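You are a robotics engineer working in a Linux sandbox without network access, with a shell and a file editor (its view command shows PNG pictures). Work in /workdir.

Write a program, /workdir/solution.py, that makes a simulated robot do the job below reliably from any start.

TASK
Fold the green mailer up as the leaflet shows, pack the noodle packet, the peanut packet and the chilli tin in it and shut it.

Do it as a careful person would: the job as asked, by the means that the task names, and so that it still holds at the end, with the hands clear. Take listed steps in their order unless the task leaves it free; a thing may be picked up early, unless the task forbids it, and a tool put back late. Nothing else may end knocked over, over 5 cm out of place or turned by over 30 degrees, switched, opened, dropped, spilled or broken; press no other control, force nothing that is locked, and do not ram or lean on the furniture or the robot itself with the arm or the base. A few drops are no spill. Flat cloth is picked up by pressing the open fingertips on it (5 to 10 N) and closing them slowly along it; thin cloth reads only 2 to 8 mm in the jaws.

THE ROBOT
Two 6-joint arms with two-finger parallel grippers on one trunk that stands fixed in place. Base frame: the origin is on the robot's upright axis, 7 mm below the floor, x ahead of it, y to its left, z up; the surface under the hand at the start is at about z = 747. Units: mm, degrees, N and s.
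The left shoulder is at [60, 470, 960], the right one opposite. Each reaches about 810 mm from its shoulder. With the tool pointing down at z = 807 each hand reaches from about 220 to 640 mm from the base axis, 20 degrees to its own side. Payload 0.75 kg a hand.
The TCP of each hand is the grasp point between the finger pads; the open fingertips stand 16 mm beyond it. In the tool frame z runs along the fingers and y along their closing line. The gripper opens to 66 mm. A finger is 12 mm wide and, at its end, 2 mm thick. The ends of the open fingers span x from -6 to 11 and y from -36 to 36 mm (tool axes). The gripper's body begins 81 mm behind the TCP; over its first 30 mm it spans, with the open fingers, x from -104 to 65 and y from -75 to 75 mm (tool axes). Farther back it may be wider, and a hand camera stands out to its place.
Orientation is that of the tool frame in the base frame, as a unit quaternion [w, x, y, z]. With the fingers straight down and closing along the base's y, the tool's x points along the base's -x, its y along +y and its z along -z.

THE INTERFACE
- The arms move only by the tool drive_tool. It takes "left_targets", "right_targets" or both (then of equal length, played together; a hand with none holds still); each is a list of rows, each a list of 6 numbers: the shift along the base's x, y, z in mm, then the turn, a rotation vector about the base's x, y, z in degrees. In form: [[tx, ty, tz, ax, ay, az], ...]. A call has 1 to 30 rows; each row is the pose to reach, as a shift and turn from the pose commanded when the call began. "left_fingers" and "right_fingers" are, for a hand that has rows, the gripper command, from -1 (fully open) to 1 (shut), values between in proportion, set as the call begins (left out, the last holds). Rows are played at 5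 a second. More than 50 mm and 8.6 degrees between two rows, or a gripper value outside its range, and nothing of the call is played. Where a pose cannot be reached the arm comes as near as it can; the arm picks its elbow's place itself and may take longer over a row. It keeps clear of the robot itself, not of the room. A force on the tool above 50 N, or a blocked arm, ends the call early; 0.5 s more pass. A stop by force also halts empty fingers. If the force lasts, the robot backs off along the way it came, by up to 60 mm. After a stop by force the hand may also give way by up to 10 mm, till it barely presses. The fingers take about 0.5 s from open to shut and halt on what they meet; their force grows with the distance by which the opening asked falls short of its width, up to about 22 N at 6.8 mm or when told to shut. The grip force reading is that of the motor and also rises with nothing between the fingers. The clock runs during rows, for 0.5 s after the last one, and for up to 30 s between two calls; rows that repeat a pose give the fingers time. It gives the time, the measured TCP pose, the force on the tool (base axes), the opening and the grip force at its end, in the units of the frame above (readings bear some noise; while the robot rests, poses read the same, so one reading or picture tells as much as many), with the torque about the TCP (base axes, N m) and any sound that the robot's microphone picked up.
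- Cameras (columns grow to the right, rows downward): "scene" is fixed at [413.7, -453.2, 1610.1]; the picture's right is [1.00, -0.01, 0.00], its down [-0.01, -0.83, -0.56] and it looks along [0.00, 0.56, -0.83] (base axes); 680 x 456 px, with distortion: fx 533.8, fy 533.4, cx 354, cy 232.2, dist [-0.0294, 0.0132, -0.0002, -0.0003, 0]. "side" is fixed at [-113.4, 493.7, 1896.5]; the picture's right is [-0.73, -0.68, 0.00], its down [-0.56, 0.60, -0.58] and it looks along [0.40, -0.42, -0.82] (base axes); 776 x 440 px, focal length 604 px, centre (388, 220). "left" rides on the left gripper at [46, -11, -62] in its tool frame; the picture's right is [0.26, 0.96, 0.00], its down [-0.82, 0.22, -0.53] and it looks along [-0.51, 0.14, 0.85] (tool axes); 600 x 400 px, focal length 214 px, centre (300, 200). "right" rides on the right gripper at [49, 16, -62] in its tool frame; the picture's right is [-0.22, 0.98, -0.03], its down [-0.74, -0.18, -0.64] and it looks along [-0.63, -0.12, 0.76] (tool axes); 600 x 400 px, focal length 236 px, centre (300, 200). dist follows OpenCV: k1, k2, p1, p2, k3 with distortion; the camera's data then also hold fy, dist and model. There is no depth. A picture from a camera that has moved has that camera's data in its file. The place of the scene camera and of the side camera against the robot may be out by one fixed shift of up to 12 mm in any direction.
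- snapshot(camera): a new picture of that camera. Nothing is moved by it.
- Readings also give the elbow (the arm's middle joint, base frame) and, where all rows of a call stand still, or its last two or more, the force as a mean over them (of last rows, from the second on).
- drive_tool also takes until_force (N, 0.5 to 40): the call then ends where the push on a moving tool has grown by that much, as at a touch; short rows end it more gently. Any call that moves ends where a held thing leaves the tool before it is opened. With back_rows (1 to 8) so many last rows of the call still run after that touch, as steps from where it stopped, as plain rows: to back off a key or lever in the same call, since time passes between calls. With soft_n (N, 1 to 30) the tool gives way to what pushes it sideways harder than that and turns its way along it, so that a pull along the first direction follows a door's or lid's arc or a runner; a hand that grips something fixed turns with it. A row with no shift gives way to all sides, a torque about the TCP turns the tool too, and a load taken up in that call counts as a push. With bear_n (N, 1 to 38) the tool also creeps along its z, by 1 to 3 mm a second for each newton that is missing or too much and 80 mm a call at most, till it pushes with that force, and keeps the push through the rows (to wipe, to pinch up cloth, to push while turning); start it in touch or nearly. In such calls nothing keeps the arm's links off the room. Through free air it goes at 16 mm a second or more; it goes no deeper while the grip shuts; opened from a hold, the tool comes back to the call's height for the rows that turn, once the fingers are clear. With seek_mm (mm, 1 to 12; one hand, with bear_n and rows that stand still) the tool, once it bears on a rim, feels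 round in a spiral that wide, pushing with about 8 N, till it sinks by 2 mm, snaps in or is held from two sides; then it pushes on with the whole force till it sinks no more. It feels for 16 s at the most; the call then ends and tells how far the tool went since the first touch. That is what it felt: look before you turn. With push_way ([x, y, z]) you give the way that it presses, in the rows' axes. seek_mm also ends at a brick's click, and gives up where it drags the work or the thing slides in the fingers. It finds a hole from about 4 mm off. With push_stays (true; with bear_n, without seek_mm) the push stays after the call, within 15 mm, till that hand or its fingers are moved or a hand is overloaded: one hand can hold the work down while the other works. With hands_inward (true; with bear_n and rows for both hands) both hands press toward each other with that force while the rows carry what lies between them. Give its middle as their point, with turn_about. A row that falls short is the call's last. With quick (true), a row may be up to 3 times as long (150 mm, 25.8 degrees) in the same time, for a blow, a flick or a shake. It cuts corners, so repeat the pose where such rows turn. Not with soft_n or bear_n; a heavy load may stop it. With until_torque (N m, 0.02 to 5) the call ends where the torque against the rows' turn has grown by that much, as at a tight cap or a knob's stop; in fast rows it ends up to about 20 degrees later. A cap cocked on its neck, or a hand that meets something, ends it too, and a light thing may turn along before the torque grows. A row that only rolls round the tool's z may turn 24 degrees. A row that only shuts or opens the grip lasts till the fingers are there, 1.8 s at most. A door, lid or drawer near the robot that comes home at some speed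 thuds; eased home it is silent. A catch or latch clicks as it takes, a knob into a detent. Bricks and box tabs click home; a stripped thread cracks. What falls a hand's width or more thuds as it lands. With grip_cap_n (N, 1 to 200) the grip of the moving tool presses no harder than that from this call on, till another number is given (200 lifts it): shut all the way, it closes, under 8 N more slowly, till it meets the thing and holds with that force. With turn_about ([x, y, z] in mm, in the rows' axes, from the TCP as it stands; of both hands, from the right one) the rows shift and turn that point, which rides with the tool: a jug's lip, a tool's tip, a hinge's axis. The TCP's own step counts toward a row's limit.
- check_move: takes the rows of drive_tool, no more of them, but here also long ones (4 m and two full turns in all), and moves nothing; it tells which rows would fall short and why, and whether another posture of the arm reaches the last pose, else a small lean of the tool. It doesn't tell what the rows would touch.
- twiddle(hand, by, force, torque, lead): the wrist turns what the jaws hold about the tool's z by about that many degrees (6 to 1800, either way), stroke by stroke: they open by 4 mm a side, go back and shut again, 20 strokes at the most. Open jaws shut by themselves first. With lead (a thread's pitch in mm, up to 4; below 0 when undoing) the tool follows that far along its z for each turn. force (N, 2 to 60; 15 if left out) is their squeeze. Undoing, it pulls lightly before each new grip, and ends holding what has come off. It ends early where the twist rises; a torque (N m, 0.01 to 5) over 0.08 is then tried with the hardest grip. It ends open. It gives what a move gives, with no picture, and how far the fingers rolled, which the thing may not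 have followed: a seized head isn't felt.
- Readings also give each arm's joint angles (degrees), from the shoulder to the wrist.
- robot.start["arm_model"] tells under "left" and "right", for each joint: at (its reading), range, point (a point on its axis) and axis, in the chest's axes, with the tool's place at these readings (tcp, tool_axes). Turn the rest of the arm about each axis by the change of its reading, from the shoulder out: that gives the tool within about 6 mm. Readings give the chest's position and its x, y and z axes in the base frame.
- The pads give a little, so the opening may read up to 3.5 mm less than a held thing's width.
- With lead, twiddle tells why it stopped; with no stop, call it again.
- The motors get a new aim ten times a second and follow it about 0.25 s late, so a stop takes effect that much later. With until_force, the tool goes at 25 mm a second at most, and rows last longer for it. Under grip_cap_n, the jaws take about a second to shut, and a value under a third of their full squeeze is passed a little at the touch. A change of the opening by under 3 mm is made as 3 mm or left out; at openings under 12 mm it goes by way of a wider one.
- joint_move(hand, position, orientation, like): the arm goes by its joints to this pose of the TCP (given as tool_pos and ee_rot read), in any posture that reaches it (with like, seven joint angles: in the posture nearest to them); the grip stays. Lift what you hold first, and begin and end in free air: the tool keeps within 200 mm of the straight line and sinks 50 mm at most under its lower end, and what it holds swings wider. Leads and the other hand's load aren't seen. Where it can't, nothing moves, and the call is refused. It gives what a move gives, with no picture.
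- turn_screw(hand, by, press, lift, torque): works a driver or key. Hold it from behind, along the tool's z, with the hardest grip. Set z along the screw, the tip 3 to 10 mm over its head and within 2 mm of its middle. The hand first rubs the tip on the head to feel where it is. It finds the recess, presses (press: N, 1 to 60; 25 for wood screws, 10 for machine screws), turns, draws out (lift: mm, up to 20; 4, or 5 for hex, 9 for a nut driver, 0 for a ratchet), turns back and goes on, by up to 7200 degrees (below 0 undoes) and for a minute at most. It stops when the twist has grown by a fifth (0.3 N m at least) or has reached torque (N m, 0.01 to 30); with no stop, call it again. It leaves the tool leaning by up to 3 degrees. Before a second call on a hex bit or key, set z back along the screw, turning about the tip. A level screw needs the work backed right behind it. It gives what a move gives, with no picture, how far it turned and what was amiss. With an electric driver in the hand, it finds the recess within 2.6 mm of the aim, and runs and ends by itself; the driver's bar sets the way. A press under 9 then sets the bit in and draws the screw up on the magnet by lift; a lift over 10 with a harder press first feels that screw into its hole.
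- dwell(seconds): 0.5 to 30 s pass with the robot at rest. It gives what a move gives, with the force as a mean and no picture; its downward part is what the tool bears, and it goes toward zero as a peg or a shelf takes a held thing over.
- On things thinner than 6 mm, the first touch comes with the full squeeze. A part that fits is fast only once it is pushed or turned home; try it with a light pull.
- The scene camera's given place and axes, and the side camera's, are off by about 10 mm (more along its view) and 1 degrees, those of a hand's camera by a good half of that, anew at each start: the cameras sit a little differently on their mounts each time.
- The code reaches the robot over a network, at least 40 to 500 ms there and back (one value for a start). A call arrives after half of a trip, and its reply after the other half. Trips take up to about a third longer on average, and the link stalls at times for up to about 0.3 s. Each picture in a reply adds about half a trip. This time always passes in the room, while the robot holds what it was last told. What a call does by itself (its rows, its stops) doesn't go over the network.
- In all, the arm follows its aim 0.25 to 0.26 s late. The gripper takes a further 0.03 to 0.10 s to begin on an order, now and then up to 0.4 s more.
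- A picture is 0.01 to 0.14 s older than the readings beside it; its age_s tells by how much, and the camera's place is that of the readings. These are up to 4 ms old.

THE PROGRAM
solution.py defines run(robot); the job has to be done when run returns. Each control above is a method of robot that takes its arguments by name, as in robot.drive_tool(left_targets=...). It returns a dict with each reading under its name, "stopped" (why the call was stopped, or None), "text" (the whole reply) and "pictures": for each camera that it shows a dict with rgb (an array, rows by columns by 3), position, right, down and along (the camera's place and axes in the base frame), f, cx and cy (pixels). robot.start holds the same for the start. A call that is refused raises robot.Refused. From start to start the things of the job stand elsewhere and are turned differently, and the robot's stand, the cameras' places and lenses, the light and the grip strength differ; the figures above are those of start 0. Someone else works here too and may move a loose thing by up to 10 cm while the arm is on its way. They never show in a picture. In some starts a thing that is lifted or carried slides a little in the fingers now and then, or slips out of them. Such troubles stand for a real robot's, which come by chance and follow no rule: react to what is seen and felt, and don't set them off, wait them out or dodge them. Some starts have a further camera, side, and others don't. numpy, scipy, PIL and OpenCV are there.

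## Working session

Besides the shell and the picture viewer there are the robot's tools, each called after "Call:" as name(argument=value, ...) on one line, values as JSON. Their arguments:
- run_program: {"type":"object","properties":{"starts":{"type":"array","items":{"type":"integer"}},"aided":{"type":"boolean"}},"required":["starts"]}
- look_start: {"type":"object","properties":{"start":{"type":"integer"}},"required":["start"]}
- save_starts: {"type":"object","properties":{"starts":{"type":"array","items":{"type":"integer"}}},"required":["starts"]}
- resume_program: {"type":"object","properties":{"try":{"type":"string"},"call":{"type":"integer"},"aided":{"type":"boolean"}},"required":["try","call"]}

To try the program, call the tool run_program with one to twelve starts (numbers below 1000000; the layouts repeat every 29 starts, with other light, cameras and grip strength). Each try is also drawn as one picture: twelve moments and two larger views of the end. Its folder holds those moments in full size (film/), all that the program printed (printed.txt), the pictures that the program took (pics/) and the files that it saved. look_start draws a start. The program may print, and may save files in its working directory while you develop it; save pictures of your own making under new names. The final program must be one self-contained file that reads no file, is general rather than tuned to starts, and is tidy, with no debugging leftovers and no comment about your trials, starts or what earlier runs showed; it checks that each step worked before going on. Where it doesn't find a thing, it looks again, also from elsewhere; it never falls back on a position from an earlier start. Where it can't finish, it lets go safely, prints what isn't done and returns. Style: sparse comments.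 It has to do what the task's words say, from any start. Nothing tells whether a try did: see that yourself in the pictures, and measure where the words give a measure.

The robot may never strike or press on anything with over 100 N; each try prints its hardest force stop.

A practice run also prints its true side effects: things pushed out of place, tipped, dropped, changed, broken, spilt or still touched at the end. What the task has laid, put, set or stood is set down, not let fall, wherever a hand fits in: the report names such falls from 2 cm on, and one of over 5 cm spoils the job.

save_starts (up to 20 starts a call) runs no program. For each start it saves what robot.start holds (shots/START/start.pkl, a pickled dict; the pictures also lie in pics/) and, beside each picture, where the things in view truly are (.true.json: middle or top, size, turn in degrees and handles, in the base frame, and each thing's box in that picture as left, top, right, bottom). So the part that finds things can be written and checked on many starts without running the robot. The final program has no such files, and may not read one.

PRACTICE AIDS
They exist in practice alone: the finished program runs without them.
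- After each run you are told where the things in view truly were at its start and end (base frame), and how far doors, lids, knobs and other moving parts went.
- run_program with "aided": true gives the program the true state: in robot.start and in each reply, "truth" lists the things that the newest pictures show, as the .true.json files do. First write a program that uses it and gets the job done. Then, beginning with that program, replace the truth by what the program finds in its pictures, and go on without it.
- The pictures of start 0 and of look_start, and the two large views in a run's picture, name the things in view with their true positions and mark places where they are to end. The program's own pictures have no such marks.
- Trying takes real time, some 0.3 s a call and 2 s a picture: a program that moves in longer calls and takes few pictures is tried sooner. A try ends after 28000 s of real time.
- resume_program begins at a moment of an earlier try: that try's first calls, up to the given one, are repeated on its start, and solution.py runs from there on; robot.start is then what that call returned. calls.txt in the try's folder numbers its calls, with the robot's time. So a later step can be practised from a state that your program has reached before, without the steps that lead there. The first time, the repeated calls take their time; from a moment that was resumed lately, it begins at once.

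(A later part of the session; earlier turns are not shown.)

```bash
cd /workdir && ls && wc -l dev/*.py tools/*.py && cat solution.py && cat mk
```

```text
dev
mk
pics
runs
shots
solution.py
start0
tools
view
  106 dev/fold.py
   96 dev/geo.py
   85 dev/kin.py
  114 dev/lab.py
   44 dev/lib0.py
  169 dev/motion.py
   56 dev/steps.py
  145 dev/vis.py
   44 tools/bundle0.py
   43 tools/calib1.py
   34 tools/calib2.py
   14 tools/grip.py
   26 tools/layouts.py
   48 tools/mock.py
   17 tools/montage.py
   35 tools/rect.py
   24 tools/sag.py
   23 tools/stiff.py
   13 tools/stiff2.py
 1136 total
import sys; sys.path.insert(0,'/workdir/dev')
from fold import *
def run(robot):
    b=Lab(robot);F=b.F;h='right';g='left';R=[h];b.back_to('062',63);a=b.arms[h];o=b.arms[g];b.snap('scene')
    b.move({h:[fp(b,h,t) for t in list(np.linspace(86,109,5))+[109]*15+[102,96,90]]});b.rep('90',R);b.locate()
    ready(b,g,[F(60,190,50,ear(1,1,-18,78)[3])]);fold_ear(b,g,1,78)
    b.move({g:[F(-60,175,30,ear(1,-1,-18,90)[3])]});fold_ear(b,g,-1,90,130);b.snap('scene',g)
    b.save()
#!/bin/bash
python3 /workdir/tools/mock.py "$@" 2>&1 | cut -c1-200 > /tmp/mk.txt; head -4 /tmp/mk.txt; [ $(wc -l < /tmp/mk.txt) -gt 4 ] && tail -n +5 /tmp/mk.txt | tail -5; true
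```

```bash
cd /workdir && cat dev/lab.py dev/motion.py
```

```text
import numpy as np,pickle,time
from motion import *
from vis import *
np.set_printoptions(precision=1,suppress=True,linewidth=200)
NAMES={'front wall':'front','back wall':'back','lid':'lid','tuck flap':'tuck'}
for a,n in(('left','L'),('right','R')):
    for k,v in{'outer wall':'outer','wall top':'top','inner wall':'inner','front ear':'fear','back ear':'bear','lid wing':'wing'}.items():NAMES[a+' '+k]=v+n
def tstate(tr):
    A={};M=None
    for t in tr or []:
        if t['name']=='green mailer':M=t
        elif t['name'][13:] in NAMES and 'now' in t:A[NAMES[t['name'][13:]]]=t['now']
    return M,A
def lean(az,tilt):
    return rot(Z,az)@np.array([np.sin(np.radians(tilt)),0,-np.cos(np.radians(tilt))])
def ori(az,tilt,roll):
    """fingers point toward azimuth az, tilt from vertical. roll 0: block on the upper side, hand camera beneath, closing line level"""
    return rot(Z,az)@rot(Y,-tilt)@rot(Z,roll)@np.diag([-1.,1,-1])
class Lab(Body):
    def __init__(s,robot,run='/workdir/runs/004_start0'):
        st,_=pickle.load(open(run+'/log.pkl','rb'))
        super().__init__(robot,{'arm_model':st['arm_model']})
        s.x=np.load(run+'/cal.npy');s.arms['left'].offset=s.x[4:10];s.arms['right'].offset=s.x[16:22]
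        s.log=[];s.states={};s.n0=0;s.dy={'left':0,'right':0};s.locate();s.t0=time.time()
    def locate(s):
        M,_=tstate(s.reply.get('truth'));s.Rm=rot(Z,M['yaw']+90+s.x[3]);s.tm=np.array(M['centre'])+s.x[:3]
    def P(s,u,v,z,R): return s.Rm@[u,v,z]+s.tm,s.Rm@R
    def take(s,r):
        super().take(r)
        ex={k:v for k,v in r.items() if not k.startswith(('left_','right_','chest','text','time','truth','pictures','stops so','stopped in')) and 'joints allow' not in k and v}
        if ex:print('  !',ex)
    def keep(s):
        s.states[s.robot._n-1+s.n0]={h:(a.q_cmd,a.q_aim,a.push,a.lead) for h,a in s.arms.items()},s.reply.get('truth');pickle.dump(s.states,open('states.pkl','wb'))
    def play(s,*a,**k):r=super().play(*a,**k);s.keep();return r
    def jump(s,*a,**k):super().jump(*a,**k);s.keep()
    def back_to(s,run,n):
        import glob
        S=pickle.load(open(glob.glob(f'/workdir/runs/{run}*/states.pkl')[0],'rb'));s.states={k:v for k,v in S.items() if k<=n};st,tr=S[max(s.states)];s.n0=n
        for h,v in st.items():
            a=s.arms[h];a.q_cmd,a.q_aim,a.push,a.lead=v
            if type(s.robot).__name__=='Mock':a.q_cmd=v[1]-a.sag(v[1]);s.robot.q[h]=a.q_cmd.copy();s.robot.qr[h]=v[1].copy();a.q=v[1].copy();s.reply['truth']=s.robot.r['truth']=tr
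        s.locate()
    def rep(s,tag='',hs=SIDES):
        M,A=tstate(s.reply.get('truth'));o=f"{tag:8s} #{s.robot._n-1+s.n0}"
        for h in hs:
            a=s.arms[h];d=s.dy[h];p,R=a.pose();pa,Ra,_=a.aim();p=p+R[:,1]*d;e=(p-pa-Ra[:,1]*d)@s.Rm;p=(p-s.tm)@s.Rm
            o+=f" {h[0]}{p} e{e} F{(a.force@s.Rm).round().astype(int)} L{(a.load(Y*s.dy[h])@s.Rm).round().astype(int)} w{a.width:.0f}"
        if M:o+=f" M{np.array(M['centre']).astype(int)} {M['yaw']:.0f}/{M['tilt']:.0f}"
        print(o,' '.join(f'{k}={v:.0f}' for k,v in sorted(A.items()) if abs(v)>.9))
    def snap(s,*cs):
        for c in cs:
            r=s.robot.snapshot(camera=c);s.log.append(('pic',c,r['pictures'][c],s.reply,r.get('truth')));s.reply={**s.reply,'truth':r.get('truth')}
    def save(s): pickle.dump((s.robot.start,s.log),open('log.pkl','wb'));print('real',round(time.time()-s.t0))
    def F(s,u,v,z,R,dy=0,dx=0,f=(0,0,0)):
        p,R=s.P(u,v,z,R);o=R[:,1]*dy+R[:,0]*dx;f=s.Rm@f;return p-o,R,np.r_[f,np.cross(o,f)]
    def ang(s,*names):
        A=tstate(s.reply.get('truth'))[1];return '/'.join(f"{A.get(n,np.nan):.0f}" for n in names)
    def rel(s,h,dy=0):
        M,_=tstate(s.reply.get('truth'));p,R=s.arms[h].pose()
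        return (p+R[:,1]*dy-np.array(M['centre'])-s.x[:3])@rot(Z,M['yaw']+90+s.x[3])
c=lambda t:np.cos(np.radians(t));s=lambda t:np.sin(np.radians(t));tn=lambda t:np.tan(np.radians(t))
U,V=X,Y
def T(tu,tv,closing):
    """fingers point down and toward +u by tu, toward +v by tv"""
    return frame(rot(X,tv)@rot(Y,-tu)@-Z,np.array(closing,float))
def wrench(pose,f,at=np.zeros(3)): return (pose[0],pose[1],np.r_[f,np.cross(pose[1]@at,f)])
def follow(b,h,steps,dy=0,f=0,chunk=2,every=0,fmax=25,grips=None,names=()):
    """steps: (point, R, normal) in the mailer frame"""
    a=b.arms[h];at=Y*dy;b.dy[h]=dy;out=[]
    for i in range(0,len(steps),chunk):
        part=steps[i:i+chunk]
        r=b.move({h:[b.F(*p,R,dy,f=f*np.array(n)) for p,R,n in part]},step=12,grips=grips);grips=None
        n=b.Rm@part[-1][2];pt=lambda pose:pose[0]+pose[1]@at
        soft=n@(pt(a.tip_at(a.q_aim+a.give(a.q_aim,wrench(a.aim(),n,at)[2])))-pt(a.aim()));e=n@(pt(a.aim())-pt(a.pose()))
        out.append(f"{b.ang(*names)}:{f+e/soft:.0f}N{e:+.0f}");f=float(np.clip(f+.8*e/soft,0,fmax))
        if r:break
    print('  ',' '.join(out));return f
def hold(b,h,u,v,R,w=50,f=26,z=5.5):
    b.move({h:[b.F(u,v,25,R),b.F(u,v,z+3,R)]},grips={h:w});b.move({h:[b.F(u,v,z,R,f=(0,0,-k)) for k in(0,f/4,f*.6,f)]});b.dy[h]=0;b.locate()
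def up(b,h,d):
    p,R=b.arms[h].pose();b.move({h:[(p+b.Rm@np.array(k,float),R) for k in d]})
def drag(b,h,x,y,yaw,f=9):
    p,R=b.arms[h].pose();b.locate();d=yaw-logm(b.Rm)[2];t=np.array([x,y,b.tm[2]])
    b.move({h:[wrench((b.tm+(t-b.tm)*k+rot(Z,d*k)@(p-b.tm),rot(Z,d*k)@R),-f*Z) for k in np.linspace(0,1,12)]})
    if type(b.robot).__name__=='Mock':M=tstate(b.reply['truth'])[0];M['centre'][:2]=x,y;M['yaw']=yaw-90
    b.locate()
def ready(b,h,poses,rise=0):
    a=b.arms[h];best=None
    q0,_=a.solve(*poses[0][:2]);flip=q0+a.offset;flip[[3,5]]-=180*np.sign(flip[[3,5]]);flip[4]*=-1
    for k,seed in enumerate((q0,flip-a.offset)):
        q=seed;room=99;pitch=99
        for p0,p1 in zip(poses[:1]+poses,poses):
            for p,R,_ in between(p0,p1,30,8):
                q1,r=a.solve(p,R,q);room=min(room,r,50-np.abs(q1-q).max());q=q1;pitch=min(pitch,abs(q[4]))
        if best is None or (best[0]<10 and room>best[0]):best=(room,seed,k,pitch)
    if best[0]<8 or best[3]<12:print('   ready',h,'room %.0f pitch %.0f'%(best[0],best[3]))
    if best[2] or np.abs(best[1]-a.q)[3:].max()>120:
        sg=1 if h=='left' else -1;qp,_=a.solve(np.array([350,440*sg,900.]),ori(0,0,0))
        for q in(a.q_aim,best[1]):
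            q=np.r_[qp[:3],q[3:]];b.jump(h,a.tip_at(q),q)
    elif rise:
        p,R=a.pose();z=b.tm[2]+rise+60
        if p[2]<z:b.jump(h,(np.r_[p[:2],z],R))
        b.jump(h,(np.r_[poses[0][0][:2],z],poses[0][1]),best[1])
    b.jump(h,poses[0],best[1])
def brace(b,h,f):
    p,R,w=b.arms[h].aim();return (p,R,np.r_[(b.Rm@np.array(f,float))[:2],w[2],0,0,0])
def mark(b,name):
    pickle.dump({h:(a.q_cmd,a.q_aim,a.push,a.lead) for h,a in b.arms.items()},open(f'mark_{name}.pkl','wb'));print('MARK',name,b.robot._n)
def resume(b,run,name):
    import glob
    for h,v in pickle.load(open(glob.glob(f'/workdir/runs/{run}*/mark_{name}.pkl')[0],'rb')).items():
        a=b.arms[h];a.q_cmd,a.q_aim,a.push,a.lead=v
        if type(b.robot).__name__=='Mock':b.robot.q[h]=v[0].copy();b.robot.qr[h]=v[1].copy();a.q=v[1].copy()
import numpy as np
from kin import *

X, Y, Z = np.eye(3)
SIDES = ("left", "right")
TIP = np.array([3.5, 0.0, 15.5])
STIFFNESS = np.array([70, 175, 240, 60, 135, 14]) * 1e3 * np.pi / 180


class Stuck(Exception):
    pass


def frame(along, closing):
    z = unit(along)
    y = unit(closing - z * (z @ closing))
    return np.c_[np.cross(y, z), y, z]


class Arm:
    """One arm with its joint offsets, sag and friction. Poses are those of the shut fingertips."""

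    def __init__(self, start, side):
        self.side = side
        self.chain = Chain(start, side)
        self.offset = np.zeros(6)
        self.friction = np.array([0.26, 0.66, 0.42, 0.2, 0.15, 0.35])
        self.weight = np.ones(6)
        self.samples = []
        self.drift = np.zeros(3)
        self.read(start)
        self.resync()
        self.q_cmd = self.q - self.sag(self.q)

    def read(self, reply):
        rough = np.array(reply[self.side + "_joint angles"])[JOINTS]
        self.tcp = np.array(reply[self.side + "_tool_pos"])
        p, _, points, axes = self.chain.fk(rough, True)
        J = np.cross(axes, p - points).T * np.pi / 180
        self.q = rough + J.T @ np.linalg.solve(J @ J.T + np.eye(3), self.tcp - p)
        self.width = reply[self.side + "_width"]
        self.force = np.array(reply[self.side + "_contact_force"])

    def resync(self):
        self.q_cmd = self.q.copy()
        self.q_aim = self.q.copy()
        self.push = np.zeros(6)
        self.lead = np.zeros(6)

    def sag(self, q):
        p, R, P, A = self.chain.fk(q, True)
        lever = np.cross([P[2] - P[1], P[4] - P[2], p - P[4], 100 * R[:, 0]], -1e-3 * Z) @ A.T
        gain = [[0, 3.6, 0, 0, 0, 0], [0, 1.45, 1.8, 0, 0, 0], [0, 0.9, 0.9, 2.6, 1.9, 0], [0, 0, 0, 0, 0, -1.8]]
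        return np.sum(lever * gain, 0) * self.weight

    def give(self, q, push):
        p, R, points, axes = self.chain.fk(q, True)
        return (np.cross(axes, p + R @ TIP - points) @ push[:3] + axes @ push[3:]) / STIFFNESS

    def load(self, at=np.zeros(3)):
        """The force with which the hand pushes, from how far the joints trail their aims."""
        p, R, points, axes = self.chain.fk(self.q, True)
        lever = np.cross(axes, p + R @ (TIP + at) - points) / STIFFNESS[:, None]
        trail = self.q_aim + self.give(self.q_aim, self.push) - self.q
        return np.linalg.lstsq(lever / self.friction[:, None], trail / self.friction, rcond=None)[0]

    def tip_at(self, q):
        p, R = self.chain.fk(q + self.offset)
        return p + R @ TIP, R

    def pose(self):
        return self.tip_at(self.q)

    def aim(self):
        return (*self.tip_at(self.q_aim), self.push)

    def solve(self, p, R, seed=None):
        q, room = self.chain.ik(p - R @ TIP, R, (self.q_aim if seed is None else seed) + self.offset)
        return q - self.offset, room

    def joints_along(self, poses):
        out, q = [], self.q_aim
        for p, R, push in poses:
            q, room = self.solve(p, R, q)
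            if room < 1.5:
                raise Stuck(f"the {self.side} hand does not reach {np.round(p)}")
            out.append((q, push))
        return out

    def commands(self, path):
        """Motor aims that lead each joint by its friction and hold it up against its sag."""
        out, lead = [], self.lead
        at = self.q_aim + self.give(self.q_aim, self.push) if self.push.any() else self.q
        for q, push in path:
            free = q + self.give(q, push)
            moves = np.abs(free - at) > 0.04
            lead, at = np.where(moves, np.sign(free - at), lead), np.where(moves, free, at)
            out.append((q, free - self.sag(q) + lead * self.friction, lead, push))
        return out


def between(a, b, step, turn):
    w = logm(b[1] @ a[1].T)
    n = int(max(1, np.ceil(np.linalg.norm(b[0] - a[0]) / step), np.ceil(np.linalg.norm(w) / turn)))
    fa, fb = (pose[2] if len(pose) > 2 else np.zeros(6) for pose in (a, b))
    return [(a[0] + (b[0] - a[0]) * k, expm(w * k) @ a[1], fa + (fb - fa) * k) for k in np.arange(1, n + 1) / n]


class Body:
    def __init__(self, robot, model=None):
        self.robot = robot
        self.reply = robot.start
        self.arms = {s: Arm({**robot.start, **(model or {})}, s) for s in SIDES}
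        self.sounds = []

    def take(self, reply):
        self.reply = reply
        for arm in self.arms.values():
            arm.read(reply)

    def jump(self, side, pose, seed=None):
        arm = self.arms[side]
        q, room = arm.solve(*pose[:2], seed)
        if room < 1.5:
            raise Stuck(f"the {side} hand does not reach {np.round(pose[0])}")
        q, q_cmd, lead, arm.push = arm.commands([(q, np.zeros(6))])[0]
        p, R = arm.chain.fk(q_cmd)
        self.take(self.robot.joint_move(hand=side, position=p.tolist(), orientation=to_quat(R), like=np.insert(q_cmd, 2, 0).tolist()))
        arm.q_aim, arm.q_cmd, arm.lead = q, q_cmd, lead

    def play(self, paths, grips=None, **options):
        """Plays joint paths, one row a point. Returns why it stopped early, or None."""
        count = max(len(p) for p in paths.values())
        plans = {s: self.arms[s].commands(list(p) + [p[-1]] * (count - len(p))) for s, p in paths.items()}
        rows = {s: [] for s in plans}
        last = {s: self.arms[s].chain.fk(self.arms[s].q_cmd) for s in plans}
        for i in range(count):
            poses = {s: self.arms[s].chain.fk(plans[s][i][1]) for s in plans}
            parts = {s: between(last[s], poses[s], 48, 8.4) for s in plans}
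            n = max(len(p) for p in parts.values())
            for s, part in parts.items():
                rows[s] += [(pose, plans[s][i]) for pose in part + [poses[s]] * (n - len(part))]
            last = poses
        origin = {s: self.arms[s].chain.fk(self.arms[s].q_cmd) for s in plans}
        for i in range(0, len(next(iter(rows.values()))), 30):
            args = dict(options)
            for s, (p0, R0, *_) in origin.items():
                args[s + "_targets"] = [np.r_[p - p0, logm(R @ R0.T)].tolist() for (p, R, *_), _ in rows[s][i:i + 30]]
                if grips and s in grips and i == 0:
                    args[s + "_fingers"] = float(np.clip(1 - grips[s] / 33, -1, 1))
            self.take(self.robot.drive_tool(**args))
            for s in plans:
                arm = self.arms[s]
                origin[s], (arm.q_aim, arm.q_cmd, arm.lead, arm.push) = rows[s][i:i + 30][-1]
            if self.reply["stopped"]:
                for s in plans:
                    self.arms[s].resync()
                return self.reply["stopped"]
        return None

    def move(self, ways, step=35, turn=7, grips=None, **options):
        paths = {}
        for s, way in ways.items():
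            poses, last = [], self.arms[s].aim()
            for pose in way:
                poses += between(last, pose, step, turn)
                last = pose
            paths[s] = self.arms[s].joints_along(poses)
        return self.play(paths, grips, **options)
```

```bash
cd /workdir && cat dev/fold.py dev/steps.py
```

```text
from steps import *
def heading(d):return np.degrees(np.arctan2(d[1],d[0]))
class Prise:
    def __init__(s,b,h,panel,edge,tilt=10,roll=-90,names=None,hinge=None):
        s.b,s.h,s.panel,s.tilt,s.roll=b,h,panel,tilt,roll;s.a=b.arms[h];s.dy=b.dy[h]=33*np.sign(roll);s.names=names or [panel]
        _,piv,way,_=PANELS[hinge or panel];s.edge,s.pivot,s.inward=np.r_[edge,0.],np.r_[piv,0.],-np.r_[way,0.];s.axis=np.array([way[1],-way[0],0.])
        s.o=b.arms[OTHER[h]];s.hold=s.o.aim()
    def L(s,t,N=0,D=0,out=4,z=0,tilt=None):
        Rt=rot(s.axis,t);p=s.pivot+Rt@(s.edge-s.pivot)-out*s.inward+z*Z
        return s.b.F(*p,ori(heading(s.inward),tilt or s.tilt,s.roll),s.dy,f=N*s.inward-D*Z)
    def B(s,t,N=0,*_):
        p0,R0,w0=s.hold;f=-.5*N*(s.b.Rm@s.inward);return p0,R0,np.r_[f[:2],w0[2],0,0,np.cross(s.L(t)[0]-p0,f)[2]]
    def go(s,S,quiet=False,**k):
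        s.b.play({s.h:s.a.joints_along([s.L(*x) for x in S]),s.o.side:s.o.joints_along([s.B(*x) for x in S])},**k)
        if not quiet:s.rep()
    def rep(s):
        b,a=s.b,s.a;M,A=tstate(b.reply['truth']);Rp,tp=panel_frames(A)[s.panel];f=b.rel(s.h,np.sign(s.roll)*a.width/2);e=Rp@s.edge+tp
        print(f"  #{b.robot._n-1+b.n0} z{e[2]:.1f} finger{f-e} w{a.width:.0f} L{(a.load(Y*s.dy)@b.Rm).round(1)} yaw{M['yaw']}",' '.join(f"{A.get(n,np.nan):.1f}" for n in s.names))
    def land(s):s.b.move({s.h:[s.L(0,z=15),s.L(0,z=2.5),s.L(0,0,1),s.L(0,0,3)]},step=10,grips={s.h:66},grip_cap_n=200)
def tap(b,h,u,v):
    R=ori(90,5,-90);b.move({h:[b.F(u,v,20,R,-33),b.F(u,v,3,R,-33),b.F(u,v,1.6,R,-33,f=(0,0,-6)),b.F(u,v,20,R,-33)]},step=15,grips={h:66})
def bw(t,r=72,v=-72,gap=0):
    n=np.array([-s(t),0,c(t)]);p=np.array([56.5+r*c(t),v,r*s(t)])-(gap+6)*n
    return (*p,ori(np.interp(t,(40,80,150),(125,118,100)),np.interp(t,(28,40,120,160),(68,72,70,55)),-90))
def bfork(t,r=80,v=-72,gap=0):
    Rt=rot(-V,t);return (*(np.array([56.5,0,0])+Rt@[r,v,-np.interp(t,(0,8,85),(.3,8,4))-gap]),ori(*(np.interp(t,(10,85),k) for k in((82,92),(60,68),(-90,-15)))),-33)
def mock(b):return type(b.robot).__name__=='Mock'
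def lift(b,h,panel,edge,top,cap,rise=0,roll=-90,names=None,hinge=None,tilt=7,D=22):
    a=b.arms[h];N=cap+1
    for k in range(5):
        P=Prise(b,h,panel,edge,tilt,roll,names,hinge)
        if k==0:ready(b,h,[P.L(0,z=40),P.L(0),P.L(top)],rise=60*(a.pose()[0][2]<900));b.snap(h)
        P.land();P.go([(0,3,k,2) for k in (3,2,1,1,3,6,D*.6,D,D)],True,grips={h:22},grip_cap_n=2)
        P.go([(0,N,k,2) for k in (D,D*.6,5,3,2,1)]+[(t,N,0,2,rise*t/15) for t in(0,1,2,4,7,10)],grips={h:22},grip_cap_n=cap)
        if a.width>28:P.go([(t,N,0,2,rise,tilt+(t-10)*.4) for t in list(np.arange(13,top+1,3))+[top]*4])
        P.go([(top,0,0,2,rise),(top,0,0,12,rise)],grips={h:66},grip_cap_n=200);b.locate()
        if float(b.ang(hinge or panel))>5 or mock(b):return P
    b.save();raise SystemExit('no entry')
def fw(t,lap=13,v=-25,gap=0,up=0,tilt=27,w=30):
    n=np.array([s(t),0,c(t)]);e=np.array([-c(t),0,s(t)]);R=ori(0,tilt,90)
    p=np.array([-56.5,v,up])+63*e-1.6*n+lap*(R[:,2] if t<90-tilt else -e)-gap*(-R[:,1] if t<90-tilt else n)
    return (*p,R,w/2)
def push(b,pose,t,f,sg,**k):return b.F(*pose(t,**k),f=f*np.array([-sg*s(t),0,c(t)]))
def moment(t,rest,L=181):return .028*L*max(0,min(t-rest,.38*t+9))
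def both(b,h,poses,k=.5,**kw):
    """moves h through the poses while the other hand braces against the push"""
    a,o=b.arms[h],b.arms[OTHER[h]];p0,R0,w0=o.aim();way=[];last=a.aim()
    for p in poses:way+=between(last,p,30,7);last=p
    hold=[(p0,R0,np.r_[-k*w[:2],w0[2],0,0,np.cross(p-p0,-k*w[:3]*[1,1,0])[2]]) for p,R,w in way]
    return b.play({h:a.joints_along(way),o.side:o.joints_along(hold)},**kw)
def fw(t,lap=11,v=-25,gap=0,up=0,w=30):
    tilt=np.interp(t,(35,100),(10,27))
    n=np.array([s(t),0,c(t)]);e=np.array([-c(t),0,s(t)]);R=ori(0,tilt,90)
    p=np.array([-56.5,v,up])+63*e-1.6*n+lap*(R[:,2] if t<90-tilt else -e)-gap*(-R[:,1] if t<90-tilt else n)
    return (*p,R,w/2)
def dock(P,cap,D=22):
    h=P.h;N=cap+1
    P.land();P.go([(0,3,k,2) for k in (3,2,1,1,3,6,D*.6,D,D)],True,grips={h:22},grip_cap_n=2)
    P.go([(0,3,k,2) for k in (D,D*.6,5,3,2,1)]+[(t,3,0,2) for t in(0,1,2,3,3)],True)
    P.go([(3,0,0,4)]*3+[(0,0,k,4) for k in(0,1,3)],True,grips={h:66},grip_cap_n=200)
    P.go([(0,3,k,2) for k in (3,2,1,1,3,6,6)],grips={h:22},grip_cap_n=2)
    P.go([(0,N,k,2) for k in (4,3,2,1)]+[(t,N,0,2) for t in(0,1,2,4)],True,grips={h:22},grip_cap_n=cap)
def fr(b,t,w,v=-25,f=1):
    n=np.array([s(t),0,c(t)]);e=np.array([-c(t),0,s(t)]);R=rot(X,np.interp(t,(36,78),(0,15)))@ori(0,np.interp(t,(36,60,78),(17.4,19,11)),90)
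    p=np.array([-56.5,v,0])+63*e-1.6*n+np.interp(t,(36,50,60,70,78),(1.5,4,10,22,36))*R[:,2]
    return b.F(*p,R,w/2,f=f*moment(t,0)/63*n)
def fp(b,h,t,rest=0,D=10,r=None,lean=None):
    v,r0,l0,roll=(-12,26,15,90) if h=='right' else(60,28,-32,-90);r=r or r0;lean=lean or l0
    R=rot(V,t-90)@rot(X,lean)@ori(0,0,roll);p=np.array([-56.5-r0*c(t),v,r0*s(t)])-(r-r0)*R[:,2]
    p,R,w=b.F(*p,R,f=(0,0,-D));w[3:]+=b.Rm@V*(moment(t,rest)+D*r0*c(t));return p,R,w
def bw(t,v=None,gap=0):
    r=np.interp(t,(30,118,152),(102,68,56));v=v or np.interp(t,(36,118),(-76,-60))
    n=np.array([-s(t),0,c(t)]);p=np.array([56.5+r*c(t),v,r*s(t)])-(gap+6)*n
    return (*p,ori(np.interp(t,(40,80,150),(128,130,105)),np.interp(t,(28,40,120,160),(68,72,70,55)),-90))
def bwr(t):return np.interp(t,(30,118,152),(102,68,56))
def raise_front(b):
    h='right';R=[h]
    P=Prise(b,h,'front',(-119.4,-25),7,90);ready(b,h,[P.L(0,z=60),P.L(0),P.L(40)]);b.snap(h);dock(P,4)
    P.go([(t,5,0,2,0,7+max(0,t-10)*.4) for t in(6,8,10,12,15,18,21,24,28,32,36)]);need(b,'front',25)
    both(b,h,[fr(b,t,55) for t in np.linspace(36,60,6)],grips={h:55},grip_cap_n=200)
    both(b,h,[fr(b,t,w) for t,w in((63,42),(66,30),(70,30),(74,30),(78,30))],grips={h:30});b.dy[h]=15;b.rep('78',R);need(b,'front',65)
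    b.move({h:[fp(b,h,80,D=3),fp(b,h,80,D=6),fp(b,h,80)]},grips={h:0});b.dy[h]=0
def bfork(t,r=80,v=-72,gap=0):
    Rt=rot(-V,t);return (*(np.array([56.5,0,0])+Rt@[r,v,-np.interp(t,(0,8,85),(.3,8,4))-gap]),ori(*(np.interp(t,(10,85,115),k) for k in((82,95,97),(60,68,68),(-90,-15,12)))),-33)
def fr(b,t,w,v=-25,N=5):
    n=np.array([s(t),0,c(t)]);e=np.array([-c(t),0,s(t)]);R=rot(X,np.interp(t,(45,78),(0,15)))@ori(0,np.interp(t,(36,60,78),(17.4,19,11)),90)
    p=np.array([-56.5,v,0])+63*e-1.6*n+np.interp(t,(36,50,60,70,78),(0,4,10,22,36))*R[:,2]
    return b.F(*p,R,w/2,f=N*U)
def raise_front(b,skip=False):
    h='right';R=[h]
    if not skip:
        P=Prise(b,h,'front',(-119.4,-25),7,90);ready(b,h,[P.L(0,z=60),P.L(0),P.L(40)]);b.snap(h);dock(P,4)
        P.go([(t,5,0,2,0,7+max(0,t-10)*.4) for t in(6,8,10,12,15,18,21,24,28,32,36)]);need(b,'front',25)
    both(b,h,[fr(b,t,62) for t in np.linspace(40,64,6)]);b.rep('64',R)
    both(b,h,[fr(b,t,w,N=3) for t,w in((67,42),(70,30),(74,30),(78,30))],grips={h:30},grip_cap_n=200);b.dy[h]=15;b.rep('78',R);need(b,'front',65)
    b.move({h:[fp(b,h,80,D=3),fp(b,h,80,D=6),fp(b,h,80)]},grips={h:0});b.dy[h]=0
def ear(sd,sg,d,wall,e=36,z=15):
    """sd: 1 left; sg: 1 back"""
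    u=sg*(56.5+z/tn(wall)-e*s(d)+5*c(d));v=sd*(90+e*c(d)+5*s(d))
    return u,v,z+e*s(d)*c(wall),ori(-sd*np.interp(d,(30,100),(92,68) if sg>0 else(80,85)),47,sd*np.interp(d,(30,100),(-8,0) if sg>0 else(0,12)))
def fold_ear(b,h,sg,wall,top=120,wait=15):
    sd=1 if h=='left' else -1;F=b.F;b.dy[h]=0
    def out(d):u,v,z,R=ear(sd,sg,d,wall);return F(u,sd*165,z+10,R)
    b.move({h:[out(-18),F(*ear(sd,sg,-18,wall))]},grips={h:0},step=25)
    b.move({h:[F(*ear(sd,sg,d,wall)) for d in list(np.arange(-8,top,10))+[top]*wait]});b.rep('ear',[h])
    b.move({h:[F(*ear(sd,sg,d,wall)) for d in np.arange(top-15,40,-15)]+[out(45)]});b.rep('rest',[])
from lab import *
def wall_pose(sg,th,r,e,delta,phi):
    """contact on the outer face of the right ear, e along the ear from its crease (below 0: on the wall)"""
    rr=np.array([sg*c(th),0,s(th)]);n=np.array([-sg*s(th),0,c(th)]);ee=-V*c(delta)+n*s(delta);m=V*s(delta)+n*c(delta)
    p=np.array([sg*56.5,-90,0])+r*rr+(e*ee-1.6*m if e>0 else -e*V-1.6*n)
    return p,frame(-(ee*c(phi)+rr*s(phi)),m),n
def enter(b,sg):
    F=b.F;R=ori(90,55,-90);dy=-33;u=80*sg;b.dy['right']=dy;name='bearR' if sg>0 else 'fearR'
    def arc(t,r,f=0): return F(u,-90-r*c(t),r*s(t),R,dy,f=(0,f*c(t),-f*s(t)))
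    for N in(10,10,12):
        b.move({'right':[arc(15,62),arc(5,60),arc(.2,58)]},step=8,grips={'right':66})
        b.move({'right':[arc(.2,55),arc(.2,52,1),arc(.2,52,N/2),arc(.2,52,N),arc(.2,52,N),arc(.2,52,N)]+[arc(t,52,N) for t in (3,8,14,20,24)]+[arc(20,52,N/2),arc(15,62)]});b.rep('free',['right']);b.locate()
        if float(b.ang(name))>1.5:break
    b.move({'right':[arc(2,62),arc(.5,57),arc(.5,46,3)]},step=5);b.rep('under',['right'])
CARRY=((0,26,42,12,0),(0,30,34,24,0),(3,36,22,35,0),(8,42,10,35,3),(14,46,0,33,6),(20,47,-8,28,9),(26,47,-8,24,12),(32,47,-8,21,14),(38,47,-8,18,16),(44,47,-8,15,17),(50,47,-8,12,18),(56,47,-8,8,19),(62,47,-8,4,20),(68,47,-8,0,20),(74,47,-8,-4,20),(80,47,-8,-8,20))
def carry(sg):
    out=[]
    for th,r,e,d,phi in CARRY:
        p,_,n=wall_pose(sg,th,r,e,d,phi);out.append((p,wall_pose(sg,th,r,e,max(d,35-th),phi)[1],n))
    return out
def top_fork(th,r,v=-20,phi=90):
    p,R,n=wall_pose(-1,th,r,-90-v,0,phi);return (*(p+1.6*n),R)
def rehold(b,h,u,v,R,w=66,f=20):
    up(b,h,[(0,0,15)]);hold(b,h,u,v,R,w,f)
def low(b,u,v,z,az,tilt=50,f=(0,0,0)):return b.F(u,v,z,ori(az,tilt,-90),-33,f=f)
def free_strip(b):
    a=b.arms['right'];E=-224.6;b.dy['right']=-33
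    def L(z,d,N=0,D=0,t=25):return low(b,0,E+d,z,90,t,(0,N,-D))
    b.move({'right':[L(6,-6),L(0,-5),L(-1.3,-5,0,1),L(-1.3,-5,0,3)]},step=8,grips={'right':66})
    b.play({'right':a.joints_along([L(-1.3,-3,2,3),L(-1.3,-1,4,3),L(-1.3,0,6,3),L(-1.3,0,7,3),L(-1.3,0,7,3),L(-1.3,0,6,1),L(6,0,5),L(16,1,5),L(26,2.6,5),L(30,0,0),L(30,-10,0)])});b.rep('freed',['right']);b.locate()
def scoop(b,u):
    b.move({'right':[low(b,u,-236,20,90),low(b,u,-233,0,90)]},step=15)
    b.move({'right':[low(b,u,-232,-.5,90,f=(0,0,-3)),low(b,u,-214,-.5,90,f=(0,3,-2)),low(b,u,-208,12,90)]},step=4);b.rep('under',['right'])
OTHER={'left':'right','right':'left'}
def prise(b,h,piv,az,r0,top=34,N=8,tilt=6,roll=-90):
    a=b.arms[h];o=OTHER[h];dy=33*np.sign(roll);b.dy[h]=dy;d=rot(Z,az)@U
    def arc(t,dr,N=0,D=0):
        e=-d*c(t)+Z*s(t)
        return b.F(*(np.r_[piv,-.5]+(r0+dr)*e),ori(az,tilt,roll),dy,f=-N*e-D*Z)
    def go(L):b.play({h:a.joints_along([arc(*x) for x in L]),o:b.arms[o].joints_along([brace(b,o,-.4*x[2]*d) for x in L])})
    b.move({h:[arc(10,6),arc(2,4),arc(0,4,0,1),arc(0,4,0,4)]},step=8,grips={h:66})
    go([(0,4-k*4,N*k,4) for k in np.linspace(.2,1,6)]+[(0,0,N,D) for D in np.linspace(4,0,10)]);b.rep('dock',[h])
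    p,R=a.pose();q=(p+R[:,1]*dy-b.tm)@b.Rm;piv=np.array(piv)+((q[:2]-piv)@d[:2]+r0)*d[:2]
    go([(t,0,N) for t in[0,.7,1.4,2.5,4]+list(range(7,top+1,3))]+[(top,0,N*.7)]*10);b.rep('prise',[h])
    go([(top-4,0,N*.5),(top-8,0,N*.2),(top-10,4,0),(top-10,10,0)]);b.rep('let',[h]);b.locate()
def need(b,name,lo):
    if type(b.robot).__name__!='Mock' and not float(b.ang(name))>=lo:b.save();raise SystemExit(f'abort {name} {b.ang(name)}')
def free_strip(b,h='right',cap=4):
    a=b.arms[h];sg=1 if h=='left' else -1;b.dy[h]=-33;N=1.5*cap
    def L(t,N=0,D=0,dr=4):
        e=sg*V*c(t)+Z*s(t);return low(b,*(sg*V*(134.6+dr)+90*e),-90*sg,10,-N*e-D*Z)
    def go(S,**k):b.play({h:a.joints_along([L(*x) for x in S])},**k);b.rep('prise',[h])
    b.move({h:[L(6),L(1.5),L(0,0,1),L(0,0,3)]},step=8,grips={h:66})
    go([(0,2,D) for D in (3,2,1,1,1,3,6,9,12,12)],grips={h:20},grip_cap_n=2)
    go([(0,N,D) for D in (12,10,8,6,4,3,2)]+[(t,N) for t in(0,.5,1,2,3,5,7,10,13,16,19,22,25,28,30,30,30,30,30,30,30)],grips={h:20},grip_cap_n=cap)
    go([(30,0),(28,0,0,12)],grips={h:66},grip_cap_n=200);b.locate()
```

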